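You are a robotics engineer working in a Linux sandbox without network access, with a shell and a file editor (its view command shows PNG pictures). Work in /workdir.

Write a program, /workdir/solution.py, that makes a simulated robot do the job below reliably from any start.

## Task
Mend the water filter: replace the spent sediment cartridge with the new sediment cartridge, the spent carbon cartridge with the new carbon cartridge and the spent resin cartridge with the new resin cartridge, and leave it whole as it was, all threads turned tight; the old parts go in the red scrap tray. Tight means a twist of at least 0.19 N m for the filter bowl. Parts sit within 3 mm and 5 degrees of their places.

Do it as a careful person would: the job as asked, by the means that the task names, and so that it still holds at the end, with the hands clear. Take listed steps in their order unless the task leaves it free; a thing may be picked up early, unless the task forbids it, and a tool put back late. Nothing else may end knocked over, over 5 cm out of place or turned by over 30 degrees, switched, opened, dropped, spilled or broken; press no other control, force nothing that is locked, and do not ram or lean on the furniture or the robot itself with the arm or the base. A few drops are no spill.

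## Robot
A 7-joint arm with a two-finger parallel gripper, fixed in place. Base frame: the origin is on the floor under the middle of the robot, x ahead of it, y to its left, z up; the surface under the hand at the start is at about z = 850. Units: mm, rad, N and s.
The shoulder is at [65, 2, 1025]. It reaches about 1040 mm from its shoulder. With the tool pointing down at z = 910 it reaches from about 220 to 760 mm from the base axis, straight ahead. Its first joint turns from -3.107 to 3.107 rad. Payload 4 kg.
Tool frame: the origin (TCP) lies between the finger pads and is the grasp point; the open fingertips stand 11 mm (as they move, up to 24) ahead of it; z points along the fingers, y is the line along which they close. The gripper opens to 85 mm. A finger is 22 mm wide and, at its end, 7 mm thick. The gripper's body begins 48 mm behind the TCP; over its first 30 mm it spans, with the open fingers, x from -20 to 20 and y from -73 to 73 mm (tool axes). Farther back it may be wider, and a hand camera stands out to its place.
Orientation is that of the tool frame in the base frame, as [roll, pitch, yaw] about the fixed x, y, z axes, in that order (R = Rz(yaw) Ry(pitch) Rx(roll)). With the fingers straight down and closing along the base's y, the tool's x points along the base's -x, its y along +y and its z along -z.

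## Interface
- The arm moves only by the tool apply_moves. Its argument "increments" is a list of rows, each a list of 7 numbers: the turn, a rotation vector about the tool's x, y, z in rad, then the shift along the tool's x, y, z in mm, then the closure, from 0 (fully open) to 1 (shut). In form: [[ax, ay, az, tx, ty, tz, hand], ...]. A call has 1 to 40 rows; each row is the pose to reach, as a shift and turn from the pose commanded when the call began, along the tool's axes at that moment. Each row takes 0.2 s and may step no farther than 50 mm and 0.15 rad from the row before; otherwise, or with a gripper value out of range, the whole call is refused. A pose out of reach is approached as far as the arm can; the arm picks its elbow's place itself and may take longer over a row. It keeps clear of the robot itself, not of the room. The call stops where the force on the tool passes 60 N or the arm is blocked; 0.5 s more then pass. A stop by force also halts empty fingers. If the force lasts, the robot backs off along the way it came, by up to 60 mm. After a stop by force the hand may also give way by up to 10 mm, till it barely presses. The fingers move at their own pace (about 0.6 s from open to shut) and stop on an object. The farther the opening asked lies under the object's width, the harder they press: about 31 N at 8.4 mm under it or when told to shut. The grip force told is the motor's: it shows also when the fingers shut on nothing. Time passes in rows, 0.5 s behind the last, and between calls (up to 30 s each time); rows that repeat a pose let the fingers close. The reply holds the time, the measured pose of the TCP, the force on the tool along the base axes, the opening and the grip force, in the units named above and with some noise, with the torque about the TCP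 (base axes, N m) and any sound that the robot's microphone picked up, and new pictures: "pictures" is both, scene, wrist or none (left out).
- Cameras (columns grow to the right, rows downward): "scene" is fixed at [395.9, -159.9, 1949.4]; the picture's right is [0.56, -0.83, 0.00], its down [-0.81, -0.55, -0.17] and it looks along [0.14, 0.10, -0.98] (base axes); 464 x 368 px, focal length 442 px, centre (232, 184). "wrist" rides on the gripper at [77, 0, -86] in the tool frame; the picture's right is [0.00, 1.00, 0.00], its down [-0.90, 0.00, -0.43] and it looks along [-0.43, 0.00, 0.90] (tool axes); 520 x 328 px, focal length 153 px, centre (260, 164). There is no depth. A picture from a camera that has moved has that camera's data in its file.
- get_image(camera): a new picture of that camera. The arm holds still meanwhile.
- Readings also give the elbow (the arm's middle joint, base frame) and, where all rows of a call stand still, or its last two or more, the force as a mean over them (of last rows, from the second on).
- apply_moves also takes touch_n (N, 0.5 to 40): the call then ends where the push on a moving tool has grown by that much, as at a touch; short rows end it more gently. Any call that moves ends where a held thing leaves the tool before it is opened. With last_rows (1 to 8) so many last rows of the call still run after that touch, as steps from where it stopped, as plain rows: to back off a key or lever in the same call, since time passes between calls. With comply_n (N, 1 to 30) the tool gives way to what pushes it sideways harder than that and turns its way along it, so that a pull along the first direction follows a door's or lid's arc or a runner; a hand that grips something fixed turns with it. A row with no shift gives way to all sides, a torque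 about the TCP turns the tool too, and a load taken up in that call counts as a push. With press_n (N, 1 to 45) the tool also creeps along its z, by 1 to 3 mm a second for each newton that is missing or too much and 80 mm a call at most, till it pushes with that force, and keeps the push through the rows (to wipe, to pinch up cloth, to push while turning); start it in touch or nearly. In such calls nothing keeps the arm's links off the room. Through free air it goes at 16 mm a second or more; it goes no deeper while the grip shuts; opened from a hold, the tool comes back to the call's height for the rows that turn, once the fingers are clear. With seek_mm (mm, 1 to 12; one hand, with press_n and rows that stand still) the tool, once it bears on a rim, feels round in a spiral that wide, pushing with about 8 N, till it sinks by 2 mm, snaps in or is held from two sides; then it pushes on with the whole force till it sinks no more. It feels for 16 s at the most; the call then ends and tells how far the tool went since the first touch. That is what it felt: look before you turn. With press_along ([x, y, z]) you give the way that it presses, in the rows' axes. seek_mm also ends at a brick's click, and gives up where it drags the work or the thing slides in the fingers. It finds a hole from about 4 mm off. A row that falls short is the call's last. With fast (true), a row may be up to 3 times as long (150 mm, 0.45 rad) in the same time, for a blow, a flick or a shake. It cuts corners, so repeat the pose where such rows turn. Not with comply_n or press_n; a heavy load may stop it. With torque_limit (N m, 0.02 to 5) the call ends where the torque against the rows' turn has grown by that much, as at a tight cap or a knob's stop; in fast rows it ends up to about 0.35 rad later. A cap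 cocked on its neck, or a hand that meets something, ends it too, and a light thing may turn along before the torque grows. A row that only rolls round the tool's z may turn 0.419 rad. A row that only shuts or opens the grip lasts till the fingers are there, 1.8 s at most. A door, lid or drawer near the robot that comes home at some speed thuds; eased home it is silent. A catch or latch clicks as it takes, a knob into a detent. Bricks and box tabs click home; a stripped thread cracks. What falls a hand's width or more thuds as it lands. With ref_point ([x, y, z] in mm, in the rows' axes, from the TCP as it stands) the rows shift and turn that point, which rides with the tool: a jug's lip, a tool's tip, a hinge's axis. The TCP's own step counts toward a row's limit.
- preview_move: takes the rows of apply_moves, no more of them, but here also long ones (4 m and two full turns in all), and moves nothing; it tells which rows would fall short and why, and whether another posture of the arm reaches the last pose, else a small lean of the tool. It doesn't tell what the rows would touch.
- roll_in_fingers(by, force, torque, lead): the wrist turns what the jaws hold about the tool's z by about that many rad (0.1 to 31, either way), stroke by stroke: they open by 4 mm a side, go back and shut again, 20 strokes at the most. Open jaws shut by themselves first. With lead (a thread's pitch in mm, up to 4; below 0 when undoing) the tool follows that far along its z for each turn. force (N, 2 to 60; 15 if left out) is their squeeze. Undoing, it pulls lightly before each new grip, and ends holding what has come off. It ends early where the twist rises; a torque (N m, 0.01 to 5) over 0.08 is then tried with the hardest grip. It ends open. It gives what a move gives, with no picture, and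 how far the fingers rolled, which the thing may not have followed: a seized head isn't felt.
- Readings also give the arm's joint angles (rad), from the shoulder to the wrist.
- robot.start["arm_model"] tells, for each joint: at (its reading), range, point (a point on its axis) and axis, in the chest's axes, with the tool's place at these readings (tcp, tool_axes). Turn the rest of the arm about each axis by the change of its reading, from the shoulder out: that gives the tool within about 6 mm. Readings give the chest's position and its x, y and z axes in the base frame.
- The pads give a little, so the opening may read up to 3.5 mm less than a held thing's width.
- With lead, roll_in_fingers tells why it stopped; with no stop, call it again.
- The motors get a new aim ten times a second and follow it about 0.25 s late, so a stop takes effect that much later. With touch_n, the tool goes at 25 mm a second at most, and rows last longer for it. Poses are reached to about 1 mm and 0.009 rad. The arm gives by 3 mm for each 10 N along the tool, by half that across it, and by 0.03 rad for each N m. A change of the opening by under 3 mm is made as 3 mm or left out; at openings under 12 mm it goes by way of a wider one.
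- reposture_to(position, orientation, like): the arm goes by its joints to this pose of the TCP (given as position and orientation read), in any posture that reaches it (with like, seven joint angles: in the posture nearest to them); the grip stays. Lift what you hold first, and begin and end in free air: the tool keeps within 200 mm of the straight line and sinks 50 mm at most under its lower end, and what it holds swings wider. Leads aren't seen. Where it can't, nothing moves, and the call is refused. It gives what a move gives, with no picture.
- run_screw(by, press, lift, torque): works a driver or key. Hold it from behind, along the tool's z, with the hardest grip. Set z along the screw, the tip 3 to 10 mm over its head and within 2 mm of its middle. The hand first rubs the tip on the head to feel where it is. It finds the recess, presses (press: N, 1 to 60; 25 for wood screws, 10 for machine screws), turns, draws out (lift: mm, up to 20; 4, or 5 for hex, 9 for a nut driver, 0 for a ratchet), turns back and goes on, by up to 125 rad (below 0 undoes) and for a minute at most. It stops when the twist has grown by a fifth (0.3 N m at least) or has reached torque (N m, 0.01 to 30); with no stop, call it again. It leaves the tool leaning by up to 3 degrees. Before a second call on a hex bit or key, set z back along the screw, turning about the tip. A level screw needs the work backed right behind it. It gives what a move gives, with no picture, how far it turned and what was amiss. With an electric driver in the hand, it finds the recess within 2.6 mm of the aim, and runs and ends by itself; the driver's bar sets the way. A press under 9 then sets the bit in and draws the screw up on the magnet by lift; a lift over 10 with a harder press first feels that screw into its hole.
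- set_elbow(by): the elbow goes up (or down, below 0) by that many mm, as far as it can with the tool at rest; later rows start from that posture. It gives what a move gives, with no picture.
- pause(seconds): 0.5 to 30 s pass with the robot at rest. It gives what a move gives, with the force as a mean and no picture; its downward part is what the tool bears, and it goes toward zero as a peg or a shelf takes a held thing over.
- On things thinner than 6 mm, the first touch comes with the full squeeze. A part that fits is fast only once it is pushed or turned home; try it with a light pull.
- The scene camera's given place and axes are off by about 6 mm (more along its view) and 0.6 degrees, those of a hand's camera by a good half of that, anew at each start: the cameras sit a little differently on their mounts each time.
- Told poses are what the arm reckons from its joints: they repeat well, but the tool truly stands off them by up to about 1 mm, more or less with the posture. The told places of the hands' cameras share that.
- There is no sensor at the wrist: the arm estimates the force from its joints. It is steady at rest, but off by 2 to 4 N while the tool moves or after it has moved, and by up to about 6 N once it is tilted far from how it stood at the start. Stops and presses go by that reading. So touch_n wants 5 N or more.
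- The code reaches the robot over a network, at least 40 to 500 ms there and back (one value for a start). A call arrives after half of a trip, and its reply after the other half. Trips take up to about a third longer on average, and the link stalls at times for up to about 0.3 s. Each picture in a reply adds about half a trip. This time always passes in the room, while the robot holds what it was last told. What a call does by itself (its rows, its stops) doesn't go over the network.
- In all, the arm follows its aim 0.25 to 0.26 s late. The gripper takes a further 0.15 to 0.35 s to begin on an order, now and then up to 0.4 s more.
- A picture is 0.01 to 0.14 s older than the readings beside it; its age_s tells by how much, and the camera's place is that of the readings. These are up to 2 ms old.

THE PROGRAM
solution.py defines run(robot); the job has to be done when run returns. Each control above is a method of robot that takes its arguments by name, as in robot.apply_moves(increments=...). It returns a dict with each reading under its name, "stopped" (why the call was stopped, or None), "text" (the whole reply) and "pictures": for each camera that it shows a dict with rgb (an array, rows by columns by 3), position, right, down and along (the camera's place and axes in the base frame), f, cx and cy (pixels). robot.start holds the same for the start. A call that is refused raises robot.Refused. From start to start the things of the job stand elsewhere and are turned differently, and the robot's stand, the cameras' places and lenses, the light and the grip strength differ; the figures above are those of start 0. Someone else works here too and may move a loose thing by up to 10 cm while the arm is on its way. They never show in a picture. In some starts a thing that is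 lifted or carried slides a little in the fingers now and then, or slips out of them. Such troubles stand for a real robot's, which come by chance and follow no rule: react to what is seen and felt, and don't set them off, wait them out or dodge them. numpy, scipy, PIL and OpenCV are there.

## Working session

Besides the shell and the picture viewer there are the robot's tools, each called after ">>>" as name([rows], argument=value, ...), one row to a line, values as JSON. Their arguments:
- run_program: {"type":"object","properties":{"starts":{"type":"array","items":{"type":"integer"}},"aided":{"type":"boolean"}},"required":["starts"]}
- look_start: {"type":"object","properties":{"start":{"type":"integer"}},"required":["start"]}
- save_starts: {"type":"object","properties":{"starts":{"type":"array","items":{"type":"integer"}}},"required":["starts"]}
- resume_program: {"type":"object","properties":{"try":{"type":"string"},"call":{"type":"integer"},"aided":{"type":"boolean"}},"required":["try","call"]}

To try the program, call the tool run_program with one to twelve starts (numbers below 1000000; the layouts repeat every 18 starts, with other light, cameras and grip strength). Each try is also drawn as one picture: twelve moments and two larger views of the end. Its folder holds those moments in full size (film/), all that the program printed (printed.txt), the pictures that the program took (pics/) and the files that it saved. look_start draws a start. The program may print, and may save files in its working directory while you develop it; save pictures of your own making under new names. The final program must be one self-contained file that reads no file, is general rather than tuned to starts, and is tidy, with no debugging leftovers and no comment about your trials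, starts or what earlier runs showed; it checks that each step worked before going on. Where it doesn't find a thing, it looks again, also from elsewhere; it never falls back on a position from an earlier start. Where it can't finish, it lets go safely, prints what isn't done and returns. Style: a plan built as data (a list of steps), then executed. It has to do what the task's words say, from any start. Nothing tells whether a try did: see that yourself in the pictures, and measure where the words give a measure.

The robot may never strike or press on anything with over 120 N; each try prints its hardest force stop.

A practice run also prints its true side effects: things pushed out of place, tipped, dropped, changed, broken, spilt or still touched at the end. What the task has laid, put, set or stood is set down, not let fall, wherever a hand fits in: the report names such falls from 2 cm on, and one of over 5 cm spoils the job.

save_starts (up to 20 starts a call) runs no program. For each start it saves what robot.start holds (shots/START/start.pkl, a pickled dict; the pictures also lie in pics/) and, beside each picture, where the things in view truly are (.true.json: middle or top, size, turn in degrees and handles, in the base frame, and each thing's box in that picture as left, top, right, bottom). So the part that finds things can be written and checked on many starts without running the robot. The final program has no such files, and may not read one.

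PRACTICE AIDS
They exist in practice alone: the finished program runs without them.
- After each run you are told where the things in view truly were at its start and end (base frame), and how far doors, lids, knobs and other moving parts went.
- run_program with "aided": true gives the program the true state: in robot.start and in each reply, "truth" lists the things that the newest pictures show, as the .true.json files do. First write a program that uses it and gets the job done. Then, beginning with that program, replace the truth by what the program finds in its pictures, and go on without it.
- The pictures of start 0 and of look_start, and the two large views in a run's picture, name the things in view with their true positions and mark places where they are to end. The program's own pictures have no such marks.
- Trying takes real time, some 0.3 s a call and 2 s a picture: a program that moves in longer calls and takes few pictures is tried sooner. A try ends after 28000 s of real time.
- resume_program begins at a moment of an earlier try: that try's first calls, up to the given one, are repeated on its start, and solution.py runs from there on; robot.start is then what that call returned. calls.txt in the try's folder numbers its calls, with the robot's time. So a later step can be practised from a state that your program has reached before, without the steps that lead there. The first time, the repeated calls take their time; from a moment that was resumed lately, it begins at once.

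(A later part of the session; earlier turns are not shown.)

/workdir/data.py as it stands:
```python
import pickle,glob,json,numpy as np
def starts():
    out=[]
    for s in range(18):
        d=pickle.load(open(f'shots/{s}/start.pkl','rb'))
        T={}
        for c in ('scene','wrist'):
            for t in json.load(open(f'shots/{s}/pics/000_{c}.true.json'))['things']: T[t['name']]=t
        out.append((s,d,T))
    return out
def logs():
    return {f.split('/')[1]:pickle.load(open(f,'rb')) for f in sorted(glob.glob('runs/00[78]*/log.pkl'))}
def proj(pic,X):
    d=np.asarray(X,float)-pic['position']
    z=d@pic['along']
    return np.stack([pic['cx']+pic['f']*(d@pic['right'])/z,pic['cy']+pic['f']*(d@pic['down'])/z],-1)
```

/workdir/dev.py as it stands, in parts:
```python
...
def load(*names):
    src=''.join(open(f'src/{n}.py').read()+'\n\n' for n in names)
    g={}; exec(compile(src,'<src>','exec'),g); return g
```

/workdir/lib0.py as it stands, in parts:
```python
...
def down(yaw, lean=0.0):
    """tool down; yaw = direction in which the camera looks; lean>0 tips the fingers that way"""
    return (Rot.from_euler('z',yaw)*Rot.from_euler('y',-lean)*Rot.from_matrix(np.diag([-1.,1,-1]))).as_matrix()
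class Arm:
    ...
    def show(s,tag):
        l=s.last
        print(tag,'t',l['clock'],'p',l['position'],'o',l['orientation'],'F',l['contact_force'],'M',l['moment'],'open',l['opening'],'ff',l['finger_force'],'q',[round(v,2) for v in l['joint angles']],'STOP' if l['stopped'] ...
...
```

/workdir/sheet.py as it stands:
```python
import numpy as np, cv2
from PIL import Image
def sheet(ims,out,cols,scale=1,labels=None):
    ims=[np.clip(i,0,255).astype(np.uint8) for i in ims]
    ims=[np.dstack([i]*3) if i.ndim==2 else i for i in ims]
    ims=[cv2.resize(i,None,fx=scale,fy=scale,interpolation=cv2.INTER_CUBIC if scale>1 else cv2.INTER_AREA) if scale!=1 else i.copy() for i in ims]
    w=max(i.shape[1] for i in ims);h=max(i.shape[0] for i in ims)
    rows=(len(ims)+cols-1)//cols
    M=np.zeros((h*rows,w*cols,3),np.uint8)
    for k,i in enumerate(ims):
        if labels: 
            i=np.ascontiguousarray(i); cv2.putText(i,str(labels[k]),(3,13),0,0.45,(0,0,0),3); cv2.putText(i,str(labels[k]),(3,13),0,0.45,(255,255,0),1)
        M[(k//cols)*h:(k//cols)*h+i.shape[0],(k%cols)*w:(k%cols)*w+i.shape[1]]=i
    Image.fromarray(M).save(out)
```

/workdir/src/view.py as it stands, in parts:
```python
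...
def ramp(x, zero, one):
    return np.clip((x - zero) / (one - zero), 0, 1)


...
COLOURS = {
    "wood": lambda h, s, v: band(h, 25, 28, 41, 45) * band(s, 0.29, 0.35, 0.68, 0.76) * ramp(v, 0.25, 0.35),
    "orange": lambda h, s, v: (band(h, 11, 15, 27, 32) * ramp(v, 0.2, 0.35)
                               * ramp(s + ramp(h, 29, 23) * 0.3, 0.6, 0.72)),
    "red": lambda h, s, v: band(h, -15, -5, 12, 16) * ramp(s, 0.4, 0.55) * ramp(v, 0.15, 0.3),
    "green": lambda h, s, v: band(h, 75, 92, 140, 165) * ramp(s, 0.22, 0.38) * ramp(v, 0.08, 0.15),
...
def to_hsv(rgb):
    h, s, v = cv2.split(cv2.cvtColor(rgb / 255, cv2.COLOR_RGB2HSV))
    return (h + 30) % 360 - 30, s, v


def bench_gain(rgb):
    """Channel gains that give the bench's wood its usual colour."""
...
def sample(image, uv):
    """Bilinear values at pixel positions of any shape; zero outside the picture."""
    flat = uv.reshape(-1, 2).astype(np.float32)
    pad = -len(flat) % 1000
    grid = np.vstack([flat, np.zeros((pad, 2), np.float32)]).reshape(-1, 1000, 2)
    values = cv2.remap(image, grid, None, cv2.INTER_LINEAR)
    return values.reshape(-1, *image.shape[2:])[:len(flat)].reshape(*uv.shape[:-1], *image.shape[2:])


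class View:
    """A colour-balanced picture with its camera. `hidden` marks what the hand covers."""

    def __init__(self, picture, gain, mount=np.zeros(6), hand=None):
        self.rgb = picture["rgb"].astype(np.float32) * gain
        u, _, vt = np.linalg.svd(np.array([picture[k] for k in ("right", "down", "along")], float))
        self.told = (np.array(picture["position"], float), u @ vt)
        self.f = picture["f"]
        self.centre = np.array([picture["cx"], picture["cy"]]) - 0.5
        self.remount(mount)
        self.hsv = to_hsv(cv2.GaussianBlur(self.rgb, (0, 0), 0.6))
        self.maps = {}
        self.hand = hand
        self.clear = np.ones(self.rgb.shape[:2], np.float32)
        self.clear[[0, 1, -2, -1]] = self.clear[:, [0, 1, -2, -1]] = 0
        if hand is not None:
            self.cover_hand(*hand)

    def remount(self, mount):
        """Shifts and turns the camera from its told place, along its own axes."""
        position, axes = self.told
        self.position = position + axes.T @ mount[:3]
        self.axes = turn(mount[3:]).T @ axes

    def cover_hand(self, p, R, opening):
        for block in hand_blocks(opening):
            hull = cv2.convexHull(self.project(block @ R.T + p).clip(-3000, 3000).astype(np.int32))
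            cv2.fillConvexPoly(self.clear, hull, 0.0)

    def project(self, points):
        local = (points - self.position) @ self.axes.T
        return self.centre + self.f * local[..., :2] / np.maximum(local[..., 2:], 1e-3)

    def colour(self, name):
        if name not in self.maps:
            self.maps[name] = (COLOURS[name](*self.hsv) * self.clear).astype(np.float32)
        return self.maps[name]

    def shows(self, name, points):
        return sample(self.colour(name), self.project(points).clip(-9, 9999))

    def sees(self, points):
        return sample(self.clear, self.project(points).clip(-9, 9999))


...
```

View /workdir/v/a.png

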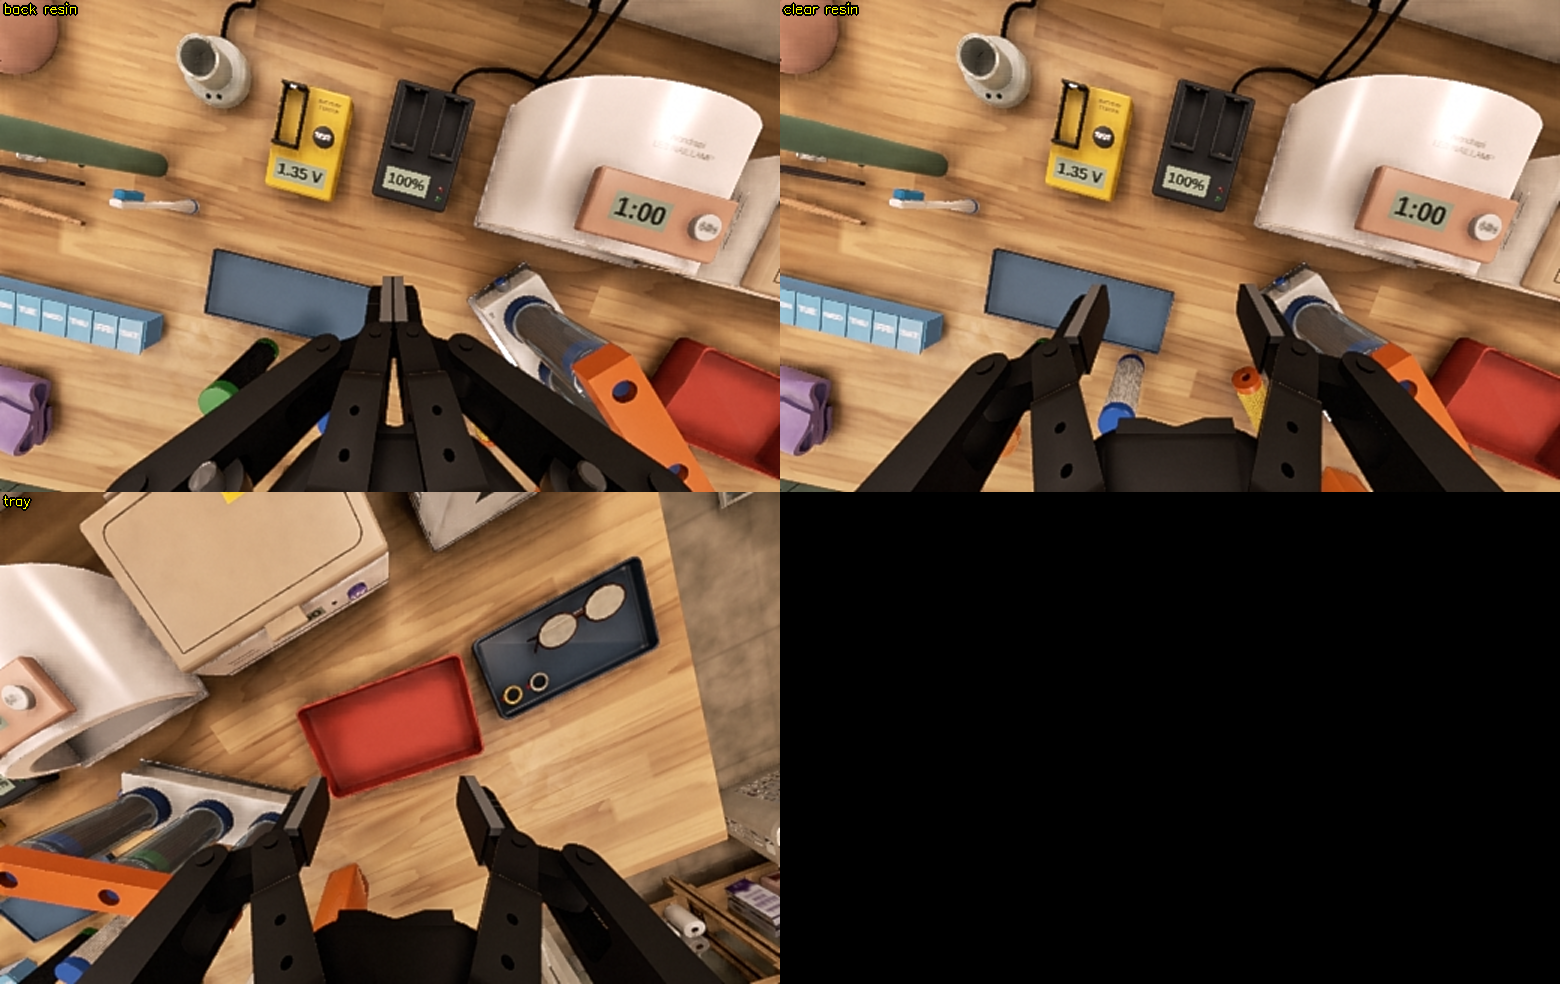

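```bash
cd /workdir && cat > src/head0.py <<'E'
import pickle
from dataclasses import dataclass, field

import cv2
import numpy as np
from scipy.spatial.transform import Rotation

FULL_OPEN = 85.0
BENCH = 850.0
E
cat > src/geom.py <<'E'
# ----------------------------------------------------------------------------
# Geometry
# ----------------------------------------------------------------------------

UP = np.array([0.0, 0.0, 1.0])


def wrap(angle):
    return (angle + np.pi) % (2 * np.pi) - np.pi


def norm(v):
    return np.linalg.norm(v, axis=-1)


def unit(v):
    return v / np.maximum(norm(v), 1e-9)[..., None]


def dot(a, b):
    return np.sum(a * b, axis=-1)


def turn(vector):
    return cv2.Rodrigues(np.asarray(vector, float))[0]


def rotvec(R):
    return Rotation.from_matrix(R).as_rotvec()


def point(xy, z):
    return np.array([xy[0], xy[1], z], float)


def direction(angle):
    """Level unit vectors."""
    return np.stack([np.cos(angle), np.sin(angle), np.zeros_like(angle, float)], axis=-1)


def bearing(v):
    return np.arctan2(v[1], v[0])


def lattice(x, y, z):
    return np.stack(np.meshgrid(x, y, z, indexing="ij"), axis=-1).reshape(-1, 3).astype(float)


def orient(heading, lean=0.0):
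    """Fingers down, camera on the side `heading`, fingers tipped that way by `lean`."""
    return turn(heading * UP) @ turn([0, -lean, 0]) @ np.diag([1.0, -1.0, -1.0])


@dataclass(frozen=True)
class Pose:
    p: np.ndarray
    R: np.ndarray = field(default_factory=lambda: np.eye(3))

    def __matmul__(self, other):
        return Pose(self.place(other.p), self.R @ other.R)

    def inverse(self):
        return Pose(-self.R.T @ self.p, self.R.T)

    def place(self, points):
        return np.asarray(points, float) @ self.R.T + self.p

    def shifted(self, by):
        return Pose(self.p + by, self.R)

    def at_height(self, z):
        return Pose(point(self.p, z), self.R)

    def turned(self, vector, pivot):
        return Pose(pivot + turn(vector) @ (self.p - pivot), turn(vector) @ self.R)

    @property
    def axis(self):
        return self.R[:, 2]

    @property
    def heading(self):
        return bearing(self.R[:, 0])
E
python3 - <<'E'
s=open('/workdir/src/view.py').read()
i=s.index('class View:')
s=s[:i]+'''class View:
    """A colour-balanced picture with its camera. `clear` marks what the robot does not cover."""

    def __init__(self, picture, gain, mount, robot_blocks):
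        self.rgb = picture["rgb"].astype(np.float32) * gain.astype(np.float32)
        u, _, vt = np.linalg.svd(np.array([picture[k] for k in ("right", "down", "along")], float))
        self.told = Pose(np.array(picture["position"], float), (u @ vt).T)
        self.f = picture["f"]
        self.centre = np.array([picture["cx"], picture["cy"]]) - 0.5
        self.remount(np.zeros(6))
        self.hsv = to_hsv(cv2.GaussianBlur(self.rgb, (0, 0), 0.6))
        self.maps = {}
        self.clear = np.ones(self.rgb.shape[:2], np.float32)
        self.clear[[0, 1, -2, -1]] = self.clear[:, [0, 1, -2, -1]] = 0
        self.remount(mount)
        self.cover(robot_blocks)

    def remount(self, mount):
        """Shifts and turns the camera from its told place, along its own axes."""
        self.camera = self.told @ Pose(mount[:3], turn(mount[3:]))

    def cover(self, blocks):
        for corners in blocks:
            outline = np.rint(self.project(corners).clip(-3000, 3000)).astype(np.int32)
            cv2.fillConvexPoly(self.clear, cv2.convexHull(outline), 0.0)
        self.maps = {}

    def project(self, points):
        local = (points - self.camera.p) @ self.camera.R
        return self.centre + self.f * local[..., :2] / np.maximum(local[..., 2:], 1e-3)

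    def colour(self, name):
        if name not in self.maps:
            self.maps[name] = (COLOURS[name](*self.hsv) * self.clear).astype(np.float32)
        return self.maps[name]

    def shows(self, name, points):
        return sample(self.colour(name), self.project(points))

    def sees(self, points):
        return sample(self.clear, self.project(points))

    def edges(self, uv, outward, colour, reach):
        """How far along `outward` the border of a patch of `colour` lies; NaN where there is none."""
        steps = np.arange(-reach - 2, reach + 2.01, 0.5)
        line = uv[:, None] + steps[:, None] * outward[:, None]
        along = outward[:, None, ::-1] * [1, -1]
        rgb = sum(sample(self.rgb, line + k * along) for k in (-0.8, 0, 0.8)) / 3
        inside, clear = sample(self.colour(colour), line), sample(self.clear, line)
        slope = norm(rgb[:, 4:-2] - rgb[:, 2:-4])
        merit = (slope[:, 1:-1] * np.maximum(inside[:, :-8], inside[:, 1:-7]) * (1 - 0.6 * inside[:, 8:])
                 * np.minimum(clear[:, :-8], clear[:, 8:]) * np.exp(-0.5 * (steps[4:-4] / reach) ** 2))
        merit *= (slope[:, 1:-1] >= slope[:, :-2]) & (slope[:, 1:-1] >= slope[:, 2:])
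        best, rows = merit.argmax(axis=1), np.arange(len(uv))
        before, peak, after = (slope[rows, best + k] for k in range(3))
        offset = steps[4 + best] + 0.25 * (after - before) / np.maximum(2 * peak - before - after, 1e-3)
        return np.where(merit[rows, best] > 5, offset, np.nan)


def hand_blocks(opening):
    """Convex blocks, in tool axes, that cover the fingers and the gripper's body."""
    half = opening / 2
    tip = 25 - 13 * (opening / FULL_OPEN) ** 2.5
    blocks = [lattice((-19, 19), (-45, 45), (-75, -48))]
    for side in (-1, 1):
        knuckle = lattice((-16, 16), side * np.array([half - 3, half + 26]), (tip - 52, tip - 36))
        blocks.append(lattice((-12, 12), side * np.array([half - 0.5, half + 9]), (tip - 40, tip)))
        blocks.append(np.vstack([knuckle, lattice((-15, 15), side * np.array([half + 2, half + 12]), tip - 20)]))
        blocks.append(np.vstack([knuckle, lattice((-22, 22), side * np.array([5, half + 36]), -75)]))
    return blocks
'''
s=s.replace('''    flat = uv.reshape(-1, 2).astype(np.float32)
    pad = -len(flat) % 1000
''','''    flat = uv.reshape(-1, 2).clip(-9, 9999).astype(np.float32)
    pad = 1000 - len(flat) % 1000
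''')
s=s.replace("        self.remount(np.zeros(6))\n","")
open('/workdir/src/view.py','w').write(s)
E
cat > src/shapes.py <<'E'
# ----------------------------------------------------------------------------
# Shapes: what the parts look like. A shape's origin is the middle of its foot.
#
# probes() tells, for many places at once, where a colour should (or should not) show.
# outline() tells where its borders lie: points, their tangents, and points just inside.
# ----------------------------------------------------------------------------

@dataclass(frozen=True)
class Probe:
    points: np.ndarray
    colour: str
    wanted: bool
    weight: float = 1.0
    shares: np.ndarray = 1.0


@dataclass(frozen=True)
class Section:
    low: float
    high: float
    radius: float
    colour: str = None
    weight: float = 1.0


class Round:
    """A stack of cylinders, from the top down."""

    def __init__(self, *sections):
        self.sections = sections
        self.height = sections[0].high
        self.radius = max(s.radius for s in sections)
        self.telltales = [(s.colour, np.array([0, 0, (s.low + s.high) / 2])) for s in sections[:1]]

    def probes(self, places, R, view):
        axis = R[:, 2]
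        for s in self.sections:
            if s.colour is None:
                continue
            half = (s.high - s.low) / 2
            middle = (places + axis * (s.low + half))[:, None]
            pixel = norm(view.camera.p - middle) / view.f
            sight = unit(view.camera.p - middle)
            cos = dot(sight, axis)
            sin = np.sqrt(1.000001 - cos ** 2)
            across = unit(np.cross(axis, sight))
            facing = np.cross(across, axis)
            end = (s.high == self.height) - (s.low == 0)
            angles = np.linspace(-0.9, 0.9, 5)[:, None]
            side = middle + s.radius * (np.cos(angles) * facing + np.sin(angles) * across)
            side_area = 4 * s.radius * half * sin
            if not end:
                points = np.concatenate([side + k * half * axis for k in (-0.6, 0, 0.6)], axis=1)
                yield Probe(points, s.colour, True, s.weight * ramp(2 * half * sin / pixel, 1, 8)[:, 0])
                continue
            angles = np.arange(8)[:, None] * np.pi / 4
            face = middle + end * half * axis + 0.7 * s.radius * (np.cos(angles) * facing + np.sin(angles) * across)
            face_area = np.pi * s.radius ** 2 * np.maximum(end * cos, 0) * s.radius / self.radius
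            shares = np.concatenate([side_area.repeat(5, 1) / 5, face_area.repeat(8, 1) / 8], axis=1)
            weight = s.weight * ramp((side_area + face_area) / (2 * s.radius * pixel), 0.3, 3)[:, 0]
            yield Probe(np.concatenate([side, face], axis=1), s.colour, True, weight, shares)
            margin = 4 + 1.5 * pixel
            tall = (half * sin + s.radius * abs(cos) + margin)[..., None] * np.cross(sight, across)
            wide = (s.radius + margin)[..., None] * across
            yield Probe(middle + 1.08 * (np.cos(angles) * wide + np.sin(angles) * tall), s.colour, False, weight)

    def outline(self, eye):
        out = direction(np.arange(64) * np.pi / 32)
        for s in self.sections:
            if s.colour is None or (s.high < self.height and s.low > 0):
                continue
            points, tangents = [], []
            for z, sign in ((s.low, -1), (s.high, 1)):
                rim = s.radius * out + z * UP
                border = (sign * (eye[2] - z) > 0) != (dot(eye - rim, out) > 0)
                border &= np.arange(64) % (1 if s.radius > 12 else 2) == 0
                points.append(rim[border])
                tangents.append(np.cross(UP, out[border]))
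            if norm(eye[:2]) > 2 * s.radius:
                sides = direction(bearing(eye) + np.arccos(s.radius / norm(eye[:2])) * np.array([-1, 1]))
                for z in np.arange(s.low + 2, s.high - 1, 2):
                    points.append(s.radius * sides + z * UP)
                    tangents.append([UP, UP])
            points, tangents = np.vstack(points), np.vstack(tangents)
            shown = ~self.hides(points, eye, s)
            yield s.colour, points[shown], tangents[shown], (s.low + s.high) / 2 * UP

    def hides(self, points, eye, but=None):
        rays = points[:, None] + unit(eye - points)[:, None] * np.arange(4, 140, 4)[:, None]
        hidden = np.zeros(len(points), bool)
        for s in self.sections:
            if s is not but:
                hidden |= ((norm(rays[..., :2]) < s.radius) & (rays[..., 2] > s.low) & (rays[..., 2] < s.high)).any(1)
        return hidden

    def hull(self, margin=0.0):
        out = direction(np.arange(16) * np.pi / 8)
        return np.vstack([(s.radius + margin) * out + z * UP
                          for s in self.sections for z in (s.low - margin, s.high + margin)])


class Block:
    """A box of one colour, with holes through it along its middle line."""

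    def __init__(self, length, width, height, colour, holes=(), hole_radius=0.0):
        self.half = np.array([length, width]) / 2
        self.height, self.colour = height, colour
        self.holes = lattice(holes, 0, height)
        self.hole_radius = hole_radius
        self.radius = width / 2
        self.telltales = [(colour, np.array([x * length, 0, height])) for x in (-0.2, 0.2)]

    def probes(self, places, R, view):
        (a, b), z = self.half, self.height
        pixel = np.median(norm(view.camera.p - places)) / view.f
        gap = 9 + 2 * pixel
        top = lattice(np.linspace(6 - a, a - 6, 13), (-0.7 * b, 0.7 * b), z)
        flanks = lattice(np.linspace(-a, a, 9), (-b - gap, b + gap), z / 2)
        ends = lattice((-a - gap, a + gap), (-b / 2, 0, b / 2), z / 2)
        for points, wanted, weight in ((top, True, 1), (flanks, False, 1), (ends, False, 0.7), (self.holes, False, 0.5)):
            if len(points):
                yield Probe(places[:, None] + points @ R.T, self.colour, wanted, weight)

    def outline(self, eye):
        middle = self.height / 2 * UP
        half = point(self.half, self.height / 2)
        axes, sight = np.eye(3), eye - middle
        for along in (0, 1):
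            steps = np.arange(3 - half[along], half[along] - 2, 4)[:, None] * axes[along]
            for side in (-1, 1):
                for level in (-1, 1):
                    if (side * sight[1 - along] > half[1 - along]) != (level * sight[2] > half[2]):
                        points = middle + steps + side * half * axes[1 - along] + level * half * UP
                        yield self.colour, points, np.tile(axes[along], (len(points), 1)), middle + steps
        out = direction(np.arange(20) * np.pi / 10)
        for hole in self.holes:
            yield self.colour, hole + self.hole_radius * out, np.cross(UP, out), hole + 2 * self.hole_radius * out

    def hull(self, margin=0.0):
        a, b = self.half + margin
        return lattice((-a, a), (-b, b), (-margin, self.height + margin))


class Row:
    """Round parts that stand in a row along x."""

    def __init__(self, shape, offsets):
        self.shape = shape
        self.offsets = lattice(offsets, 0, 0)
        self.height = shape.height
        self.telltales = [(colour, spot + offset) for colour, spot in shape.telltales for offset in self.offsets]

    def probes(self, places, R, view):
        each = [self.shape.probes(places + R @ offset, R, view) for offset in self.offsets]
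        for alike in zip(*each):
            shares = [np.broadcast_to(p.shares, p.points.shape[:2]) for p in alike]
            yield Probe(np.concatenate([p.points for p in alike], axis=1), alike[0].colour, alike[0].wanted,
                        np.mean([p.weight for p in alike], axis=0), np.concatenate(shares, axis=1))

    def outline(self, eye):
        for k, offset in enumerate(self.offsets):
            for colour, points, tangents, inner in self.shape.outline(eye - offset):
                shown = np.ones(len(points), bool)
                for other in np.delete(self.offsets, k, axis=0):
                    shown &= ~self.shape.hides(points + offset - other, eye - other)
                yield colour, points[shown] + offset, tangents[shown], inner + offset


# ----------------------------------------------------------------------------
# Finding a shape roughly, and fitting it exactly
# ----------------------------------------------------------------------------

def match(shape, places, R, view):
    """How well (0 to 1) a view agrees with the shape at each of the places."""
    score = None
    for probe in shape.probes(places, R, view):
        uv = view.project(probe.points)
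        shares = np.broadcast_to(probe.shares, uv.shape[:2])
        shares = shares / np.maximum(shares.sum(1, keepdims=True), 1e-9)
        seen = dot(sample(view.clear, uv), shares)
        shown = dot(sample(view.colour(probe.colour), uv), shares)
        if score is None:
            score = ramp(seen, 0.1, 0.6)
        wrong = (seen - shown if probe.wanted else shown) + 0.25 * (1 - seen) ** 2
        score = score * (1 - probe.weight * wrong / (seen + (1 - seen) ** 2))
    return score


def search(shape, lies, views, centre, span, step=4.0, least=0.2):
    """Likely poses within `span` of `centre`, best first, as (score, pose).

    `lies` lists the ways that the shape may lie, as poses of it over the origin.
    """
    offsets = np.arange(-span, span + 1, step)
    grid = lattice(centre[0] + offsets, centre[1] + offsets, 0)
    found = []
    for view in views:
        for lie in lies:
            places = grid + lie.p
            for colour, spot in shape.telltales:
                spots = places + lie.R @ spot
                places = places[view.shows(colour, spots) > 0.2]
            if len(places):
                scores = match(shape, places, lie.R, view)
                best = [k for k in np.argsort(-scores)[:60] if scores[k] > least]
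                found += [(scores[k], Pose(places[k], lie.R)) for k in best]
    distinct = []
    for score, pose in sorted(found, key=lambda f: -f[0]):
        if all(norm(middle_of(shape, pose) - middle_of(shape, other)) > 30 for _, other in distinct):
            distinct.append((score, pose))
    return distinct


def middle_of(shape, pose):
    return pose.place(shape.height / 2 * UP)


def border_marks(shape, pose, view, reach):
    """Points of the shape's outline, with the pixels and directions of the edges found for them."""
    marks, expected = [], 0
    for colour, points, tangents, inner in shape.outline(pose.inverse().place(view.camera.p)):
        uv = view.project(pose.place(points))
        outward = unit(view.project(pose.place(points + 0.1 * tangents)) - uv)[:, ::-1] * [1, -1]
        outward *= np.sign(dot(outward, uv - view.project(pose.place(inner))))[:, None]
        shown = sample(view.clear, uv + 2 * outward) * sample(view.clear, uv - 2 * outward) > 0.9
        if shown.any():
            expected += shown.sum()
            edge = uv[shown] + outward[shown] * view.edges(uv[shown], outward[shown], colour, reach)[:, None]
            marks.append(np.hstack([points[shown], edge, outward[shown]])[np.isfinite(edge[:, 0])])
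    return np.vstack(marks + [np.zeros((0, 7))]), expected


@dataclass(frozen=True)
class Fit:
    pose: Pose
    support: float
    count: int
    mount: np.ndarray


def fit(shape, pose, views, spread, axes=np.eye(3), pivot=None, mount_spread=None, reaches=(5, 3, 2, 1.5, 1.5)):
    """Moves the pose till the shape's outline lies on the edges in the views.

    `spread` is how far it may be off: three shifts and three turns (about `pivot`) along `axes`.
    With `mount_spread`, the camera's place on its mount is fitted as well.
    """
    pivot = middle_of(shape, pose) if pivot is None else pivot
    scale = np.concatenate([spread, [0.3], np.zeros(6) if mount_spread is None else mount_spread])
    free = np.flatnonzero(scale)
    x = np.zeros(13)

    def posed(x):
        if mount_spread is not None:
            for view in views:
                view.remount(x[7:])
        return pose.turned(axes @ x[3:6], pivot).shifted(axes @ x[:3])

    def misses(x):
        now = posed(x)
        return np.concatenate([dot(view.project(now.place(m[:, :3])) - m[:, 3:5], m[:, 5:]) + x[6]
                               for view, m in zip(views, marks)])

    for reach in reaches:
        marks, expected = zip(*(border_marks(shape, posed(x), view, reach) for view in views))
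        for softness in (reach / 2, reach / 3, reach / 4):
            miss = misses(x)
            slopes = np.array([(misses(x + 1e-3 * scale[k] * np.eye(13)[k]) - miss) / 1e-3 for k in free])
            weighted = slopes / (1 + (miss / softness) ** 2)
            x[free] -= scale[free] * np.linalg.solve(weighted @ slopes.T + np.eye(len(free)),
                                                     weighted @ miss + x[free] / scale[free])
    count = int((abs(misses(x)) < 0.7).sum())
    return Fit(posed(x), count / max(sum(expected), 1), count, x[7:])
E
cat > src/parts.py <<'E'
PITCH = 82.0
BOWL = Round(Section(101, 113, 7, "navy"), Section(12, 101, 25), Section(0, 12, 28, "navy"))
BAR = Block(208, 34, 16, "orange", (-PITCH, 0, PITCH), 9)
TRAY = Block(208, 128, 30, "red")
CAP_COLOURS = {"sediment": "blue", "carbon": "green", "resin": "orange"}
NEW_COLOURS = {"sediment": "white", "carbon": "black", "resin": "yellow"}


def cartridge(cap, body):
    return Round(Section(84, 92, 19, cap), Section(6, 84, 18, body, 0.8), Section(0, 6, 19, cap, 0.5))
E
cat > t_common.py <<'E'
import data,numpy as np,dev,cv2,time
from sheet import sheet
globals().update(dev.load('head0','geom','view','shapes','parts'))
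def mkview(e,mount=np.zeros(6)):
    g=bench_gain(e['pic']['rgb'])
    hand=Pose(e['p'],e['R'])
    return View(e['pic'],g if g is not None else np.ones(3),mount if e['cam']=='wrist' else np.zeros(6),[hand.place(b) for b in hand_blocks(e['opening'])] if e['cam']=='wrist' else [])
def tr(e,name): 
    r=[t for t in e['truth'] if t['name']==name]
    return r[0] if r else None
def draw(shape,pose,view,Z=4,half=None,reach=1.5):
    im=cv2.resize(np.clip(view.rgb*(0.5+0.5*view.clear[...,None]),0,255).astype(np.uint8),None,fx=Z,fy=Z,interpolation=cv2.INTER_CUBIC)
    allp=[]
    for c,p,t,i in shape.outline(pose.inverse().place(view.camera.p)):
        for u in view.project(pose.place(p)):
            allp.append(u); cv2.circle(im,tuple(int(round(x)) for x in (u+0.5)*Z-0.5),1,(255,255,255),-1)
    m,_=border_marks(shape,pose,view,reach)
    for u in m[:,3:5]: cv2.circle(im,tuple(int(round(x)) for x in (u+0.5)*Z-0.5),1,(255,0,255),-1)
    if half:
        allp=np.array(allp); c=((allp.min(0)+allp.max(0))/2*Z).astype(int); h=np.array(half)*Z
        c=np.clip(c,h,np.array(im.shape[1::-1])-h)
        im=im[c[1]-h[1]:c[1]+h[1],c[0]-h[0]:c[0]+h[0]]
    return im
E
cat > t1.py <<'E'
from t_common import *
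L=data.logs()
import pickle
M={}
for run,l in L.items():
    t=tr(l[2],'steady bar'); t0=time.time()
    vs=[mkview(e) for e in l if e['tag']=='survey' and e['cam']=='wrist']
    lies=[Pose(point((0,0),987),turn(a*UP)) for a in np.arange(0,np.pi,np.pi/45)]
    f=search(BAR,lies,vs,(500,-100),520)
    sc=search(BAR,lies,[mkview(l[2])],(500,-100),520)
    s,pose=f[0]
    pose=fit(BAR,pose,vs,[8,8,0,0,0,.05]).pose
    cv=[mkview(e) for e in l if e['tag'] in('bar0','bar1','bar2','bar3')]
    r=fit(BAR,pose,cv,[8,8,0.5,0,0,.05],mount_spread=[3,3,3,.006,.006,.006],reaches=(9,7,5,3,2,1.5,1.5))
    M[run]=r.mount
    print(run,[round(float(x[0]),2) for x in f[:3]],[round(float(x[0]),2) for x in sc[:3]],np.round(sc[0][1].p[:2]-t['centre'][:2]) if sc else None,np.round(pose.p[:2]-t['centre'][:2],1),'->',np.round(r.pose.p-t['centre']+8*UP,1),round((np.degrees(r.pose.heading)-t['yaw']+90)%180-90,1),round(r.support,2),r.count,np.round(r.mount[:3],1),np.round(np.degrees(r.mount[3:]),2),round(time.time()-t0,1))
    if run=='008_start3': sheet([draw(BAR,r.pose,v,3,(120,130)) for v in cv],'v/a.png',2)
pickle.dump(M,open('mounts.pkl','wb'))
E
python3 t1.py
```

```text
007_start14 [0.86, 0.45, 0.43] [0.84, 0.49, 0.45] [-6. -4.] [-0.5 -0.5] -> [ 0.   0.3 -0.2] 0.3 0.93 656 [-1.2  1.2 -5.6] [0.09 0.09 0.07] 0.8
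007_start2 [0.95, 0.45, 0.42] [0.37, 0.35, 0.33] [ -89. -266.] [ 0.4 -0.1] -> [ 0.1  0.  -0.1] 0.3 0.92 647 [ 0.2  2.4 -3.3] [ 0.1  -0.17 -0.07] 0.6
008_start10 [0.9, 0.5, 0.38] [0.99, 0.45, 0.43] [-2.  9.] [ 4.  -0.3] -> [-0.8  0.5 -0. ] 0.1 0.72 497 [ 2.   0.4 -0.4] [-0.24  0.23  0.07] 0.5
008_start12 [1.0, 0.49, 0.41] [0.98, 0.47, 0.46] [22. -6.] [-4.4  0.5] -> [ 0.4  0.7 -0. ] 0.0 0.82 569 [-1.5 -1.3 -1.3] [ 0.3  -0.11 -0.03] 0.8
008_start13 [0.98, 0.46, 0.43] [0.28, 0.21] [-20.  55.] [-1.8 -0.8] -> [-0.   0.  -0.2] 0.2 0.95 666 [-0.1  0.7 -9.1] [0.34 0.08 0.04] 0.6
008_start16 [0.98, 0.5, 0.47] [0.98, 0.5, 0.48] [ 1. -2.] [0.1 0.7] -> [ 0.4  0.4 -0.1] -0.2 0.96 666 [-0.6  0.3 -5.1] [0.03 0.04 0.03] 0.6
008_start3 [0.94, 0.45, 0.39] [0.99, 0.49, 0.42] [  5. -15.] [4.2 2.5] -> [-0.7 -0.9 -0.1] 0.2 0.83 583 [ 0.5  5.2 -1.9] [0.03 0.4  0.18] 0.6
008_start4 [0.96, 0.48, 0.43] [0.27, 0.23] [ 6. 17.] [4.6 4.6] -> [ 0.2  0.7 -0.2] 0.2 0.87 614 [ 3.2  3.2 -4.7] [-0.2   0.21  0.04] 0.5
008_start5 [0.99, 0.44, 0.44] [0.97, 0.47, 0.43] [ 8. 11.] [-6.7  0.4] -> [-0.5  0.7 -0.2] 0.2 0.92 636 [-1.1 -3.2 -8.3] [-0.17 -0.08 -0.03] 0.5
008_start7 [0.93, 0.47, 0.41] [0.99, 0.5, 0.48] [-5. -2.] [ 1.1 -2.6] -> [-0.2  0.6  0.2] -0.0 0.85 585 [-2.6 -0.3  7.7] [0.21 0.04 0.07] 0.6
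```

View /workdir/v/a.png

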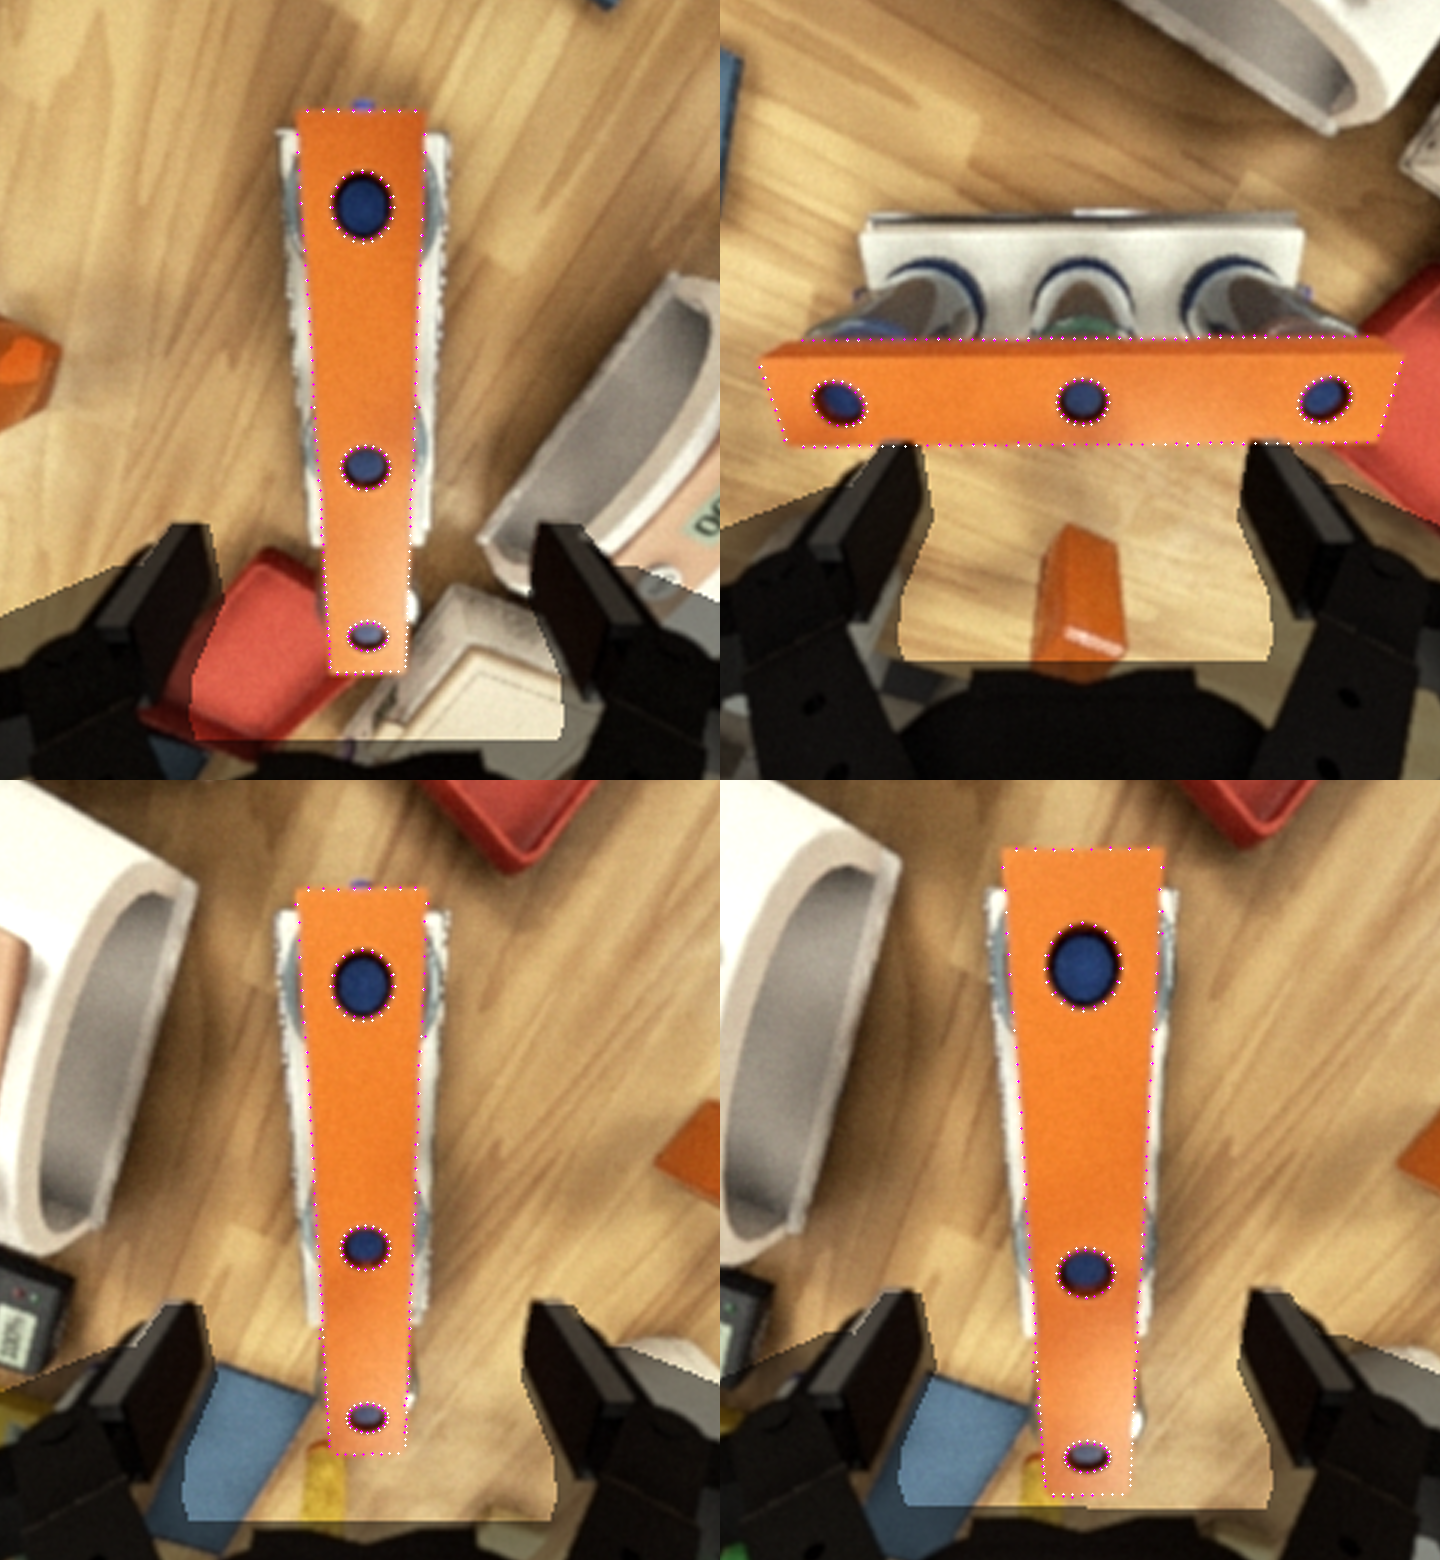

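```bash
cd /workdir && cat > t2.py <<'E'
from t_common import *
from scipy.optimize import least_squares
import pickle
L=data.logs(); M=pickle.load(open('mounts.pkl','rb'))
for run,l in L.items():
    t=tr(l[2],'steady bar'); pose=Pose(point(t['centre'],987),turn(np.radians(t['yaw'])*UP))
    cv=[mkview(e,M[run]) for e in l if e['tag'] in('bar0','bar1','bar2','bar3','survey') and e['cam']=='wrist']
    pose=fit(BAR,pose,cv,[8,8,0.5,0,0,.05]).pose
    ms=[border_marks(BAR,pose,v,2)[0] for v in cv]
    def res(x):
        out=[]
        P=pose.turned(x[2]*UP,pose.p).shifted([x[0],x[1],0])
        for v,m in zip(cv,ms):
            v.remount(x[3:9]); p=m[:,:3].copy()
            hx=np.round(p[:,0]/82)*82; d=p[:,:2]-np.c_[hx,0*hx]; hole=abs(norm(d)-9)<.01
            p[hole,:2]+=d[hole]/9*x[9]
            end=abs(abs(p[:,0])-104)<.01; p[end,0]+=np.sign(p[end,0])*x[10]
            sd=abs(abs(p[:,1])-17)<.01; p[sd,1]+=np.sign(p[sd,1])*x[11]
            uv=v.project(P.place(p))-v.centre; r2=dot(uv,uv)[:,None]/v.f**2
            uv=uv*(1+x[12]+x[13]*r2)+v.centre
            out.append(dot(uv-m[:,3:5],m[:,5:]))
        return np.concatenate(out)
    x0=np.zeros(14); x0[3:9]=M[run]
    r=least_squares(res,x0,loss='cauchy',f_scale=.4); x=r.x
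    print(run,np.round(np.median(abs(res(x0))),3),np.round(np.median(abs(r.fun)),3),'mount',np.round(x[3:6],1),np.round(np.degrees(x[6:9]),2),'hole,len,wid',np.round(x[9:12],2),'f,k',np.round(x[12:],4))
E
python3 t2.py
```

```text
007_start14 0.341 0.156 mount [-1.5  1.4 -4.6] [ 0.18  0.17 -0.  ] hole,len,wid [-0.56 -0.21 -0.07] f,k [-0.0057  0.0091]
007_start2 0.196 0.138 mount [ 2.5  2.8 -2. ] [ 0.23 -0.91  1.39] hole,len,wid [-0.35 -0.19 -0.06] f,k [-0.006  -0.0004]
008_start10 0.388 0.154 mount [ 2.5 -0.4  0.9] [-0.5   0.07  0.56] hole,len,wid [-0.58 -0.17 -0.14] f,k [-0.0062  0.0023]
008_start12 0.317 0.149 mount [-0.5 -1.1 -0.2] [ 0.43 -0.43  0.62] hole,len,wid [-0.37 -0.12  0.01] f,k [-0.0072  0.007 ]
008_start13 0.333 0.164 mount [-0.1  1.1 -9.3] [0.48 0.08 0.13] hole,len,wid [-0.53 -0.04  0.01] f,k [0.0015 0.0077]
008_start16 0.224 0.137 mount [-1.9  0.1 -4.9] [-0.03  0.44 -0.65] hole,len,wid [-0.33 -0.19 -0.02] f,k [-0.0008  0.0069]
008_start3 0.411 0.17 mount [ 0.9  5.  -1.3] [-0.03  0.28  0.7 ] hole,len,wid [-0.76 -0.15 -0.13] f,k [0.     0.0019]
008_start4 0.265 0.169 mount [ 3.3  3.3 -4.2] [-0.19  0.16  0.18] hole,len,wid [-0.32 -0.23 -0.01] f,k [-0.0008  0.0025]
008_start5 0.298 0.158 mount [-1.2 -3.2 -6.9] [-0.14 -0.06 -0.13] hole,len,wid [-0.55 -0.11 -0.01] f,k [-0.0069  0.005 ]
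008_start7 0.342 0.187 mount [-2.7 -0.2  9.1] [ 0.27  0.07 -0.07] hole,len,wid [-0.63 -0.19 -0.03] f,k [-0.0046 -0.002 ]
```

```bash
cd /workdir && sed -i 's/(-PITCH, 0, PITCH), 9)/(-PITCH, 0, PITCH), 8.5)/' src/parts.py && cat > t2.py <<'E'
from t_common import *
from scipy.optimize import least_squares
import pickle
L=data.logs(); M=pickle.load(open('mounts.pkl','rb'))
for run,l in L.items():
    t=tr(l[2],'steady bar'); pose=Pose(point(t['centre'],987),turn(np.radians(t['yaw'])*UP))
    cv=[mkview(e,M[run]) for e in l if e['tag'] in('start','bar0','bar1','bar2','bar3','survey','barpre') and e['cam']=='wrist']
    r=fit(BAR,pose,cv,[8,8,0.5,0,0,.05],mount_spread=[3,3,6,.006,.006,.006],reaches=(9,7,5,3,2,1.5,1.5)); pose=r.pose; M[run]=r.mount
    ms=[border_marks(BAR,pose,v,2)[0] for v in cv]
    def res(x,on):
        out=[]
        P=pose.turned(x[2]*UP,pose.p).shifted([x[0],x[1],0])
        for v,m in zip(cv,ms):
            v.remount(x[3:9])
            uv=v.project(P.place(m[:,:3]))-v.centre; r2=dot(uv,uv)[:,None]/v.f**2
            uv=uv*(1+x[10]*on[0]+x[11]*r2*on[1])+v.centre+x[12:14]*on[2]
            out.append(dot(uv-m[:,3:5],m[:,5:])+x[9])
        return np.concatenate(out+[x[10:]*.01])
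    x0=np.zeros(14); x0[3:9]=M[run]
    o=[least_squares(res,x0,loss='cauchy',f_scale=.4,args=(on,)) for on in ((0,0,0),(1,0,0),(1,1,0),(1,1,1))]
    x=o[2].x
    print(run,[round(q.cost,1) for q in o],'mount',np.round(o[0].x[3:6],1),np.round(np.degrees(o[0].x[6:9]),2),'swell',round(x[9],2),'f',round(o[1].x[10],4),'f,k',np.round(x[10:12],4),np.round(o[3].x[12:],1),np.round(pose.p-t['centre']+8*UP,1))
pickle.dump(M,open('mounts.pkl','wb'))
E
python3 t2.py
```

```text
007_start14 [np.float64(29.6), np.float64(28.9), np.float64(28.6), np.float64(28.4)] mount [-1.1  1.4 -5.1] [0.17 0.06 0.24] swell -0.02 f -0.0045 f,k [-0.0045  0.0063] [ 0.5 -0.1] [ 0.1  0.3 -0.2]
007_start2 [np.float64(35.3), np.float64(34.1), np.float64(33.5), np.float64(33.5)] mount [ 0.2  2.5 -2.8] [ 0.14 -0.16 -0.14] swell -0.06 f -0.0046 f,k [-0.0027 -0.0023] [-0.1  0.2] [ 0.1  0.1 -0.4]
008_start10 [np.float64(29.5), np.float64(29.4), np.float64(29.2), np.float64(29.2)] mount [ 2.3 -0.3  0.1] [-0.48  0.16  0.38] swell -0.03 f -0.0016 f,k [-0.0032  0.0022] [ 0.1 -0.1] [-0.7  0.5  0. ]
008_start12 [np.float64(33.2), np.float64(32.7), np.float64(32.0), np.float64(31.9)] mount [-0.7 -1.1 -0.6] [ 0.45 -0.32  0.55] swell -0.03 f -0.0029 f,k [-0.0052  0.0054] [-0.2 -0.1] [ 0.5  0.7 -0.3]
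008_start13 [np.float64(32.6), np.float64(32.5), np.float64(32.5), np.float64(32.4)] mount [-0.1  1.1 -8.8] [0.46 0.06 0.04] swell 0.02 f -0.0013 f,k [-0.0014  0.0011] [ 0.4 -0.1] [-0.   0.  -0.2]
008_start16 [np.float64(34.2), np.float64(34.1), np.float64(34.1), np.float64(34.1)] mount [-1.1 -0.  -4.8] [-0.05  0.2  -0.03] swell -0.07 f 0.0013 f,k [ 0.0013 -0.0005] [0.2 0.1] [ 0.4  0.4 -0.1]
008_start3 [np.float64(38.5), np.float64(38.2), np.float64(38.1), np.float64(37.7)] mount [-0.   5.2 -1.7] [0.03 0.6  0.14] swell 0.09 f 0.0022 f,k [0.002  0.0027] [-0.6 -0.5] [-0.6 -0.8  0.1]
008_start4 [np.float64(40.6), np.float64(40.6), np.float64(39.5), np.float64(39.5)] mount [ 3.5  3.  -4.2] [-0.25  0.11  0.25] swell -0.08 f -0.0012 f,k [ 0.0007 -0.0071] [0.2 0.2] [ 0.3  0.7 -0.2]
008_start5 [np.float64(38.3), np.float64(36.5), np.float64(36.3), np.float64(36.0)] mount [-0.5 -3.  -7.8] [-0.11 -0.28  0.11] swell 0.03 f -0.0044 f,k [-0.0057  0.0053] [0.3 0.5] [-0.5  0.7 -0.4]
008_start7 [np.float64(37.3), np.float64(37.3), np.float64(37.3), np.float64(37.2)] mount [-3.5 -0.1  8.3] [ 0.31  0.34 -0.32] swell 0.05 f 0.0003 f,k [ 0.001  -0.0025] [-0.3  0.3] [-0.2  0.7 -0.1]
```

```bash
cd /workdir && cat > t3.py <<'E'
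from t_common import *
import pickle
L=data.logs(); M=pickle.load(open('mounts.pkl','rb'))
stand=[Pose(point((0,0),852))]
ims=[];lab=[]
for run,l in L.items():
  for kind in CAP_COLOURS:
    sh=cartridge(CAP_COLOURS[kind],NEW_COLOURS[kind]); name='new %s cartridge'%kind
    E={(e['tag'],e['cam']):e for e in l}
    t=tr(E['far '+kind,'wrist'],name); c=np.array(t['centre'])
    out=''
    for key in (('survey','scene'),('survey','wrist'),('far '+kind,'wrist'),('near '+kind,'wrist')):
        f=search(sh,stand,[mkview(E[key],M[run])],(500,-100),600,least=0.05)
        good=[s for s,p in f if norm(p.p[:2]-c[:2])<28]; bad=[s for s,p in f if norm(p.p[:2]-c[:2])>=28]
        out+=' %.2f/%.2f'%(max(good+[0]),max(bad+[0]))
    vs=[mkview(E[k+kind,'wrist'],M[run]) for k in ('far ','near ')]
    r=fit(sh,f[0][1],vs,[6,6,4,0,0,0])
    r1=fit(sh,r.pose,[mkview(E['around '+kind,'wrist'],M[run])],[2,2,.5,0,0,0],reaches=(3,2,1.5))
    e=E['held '+kind,'wrist']; hand=Pose(e['p'],e['R']); hv=mkview(e,M[run])
    r2=fit(sh,r.pose,[hv],[2,1,4,.01,.03,0],axes=hand.R,pivot=hand.p)
    print(run[4:],kind[:3],out,np.round(r.pose.p+46*UP-c,1),round(r.support,2),r.count,np.round(r1.pose.p-r.pose.p,1),'held',np.round(hand.R.T@(r2.pose.p-r.pose.p),1),np.round(np.degrees(r2.pose.axis[:2]),1),round(r2.support,2),r2.count)
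    if run in('008_start3','008_start7'): ims+=[draw(sh,r.pose,vs[1],4,(32,48)),draw(sh,r2.pose,hv,4,(32,48))]
sheet(ims,'v/a.png',6)
E
python3 t3.py
```

```text
start14 sed  0.56/0.00 0.14/0.00 0.78/0.00 0.71/0.00 [-0.9 -0.4 -2.2] 0.7 146 [-0.2 -0.4 -0. ] held [-0.4  0.7  0.2] [-0.1 -0. ] 0.49 33
start14 car  0.80/0.00 0.76/0.00 0.67/0.00 0.70/0.00 [ 0.   0.4 -0.9] 0.72 155 [-0.2 -0.1 -0.2] held [-1.   0.4  0.5] [0.4 0.4] 0.69 50Traceback (most recent call last):
  File "/workdir/t3.py", line 17, in <module>
    r=fit(sh,f[0][1],vs,[6,6,4,0,0,0])
             ~^^^
IndexError: list index out of range
```

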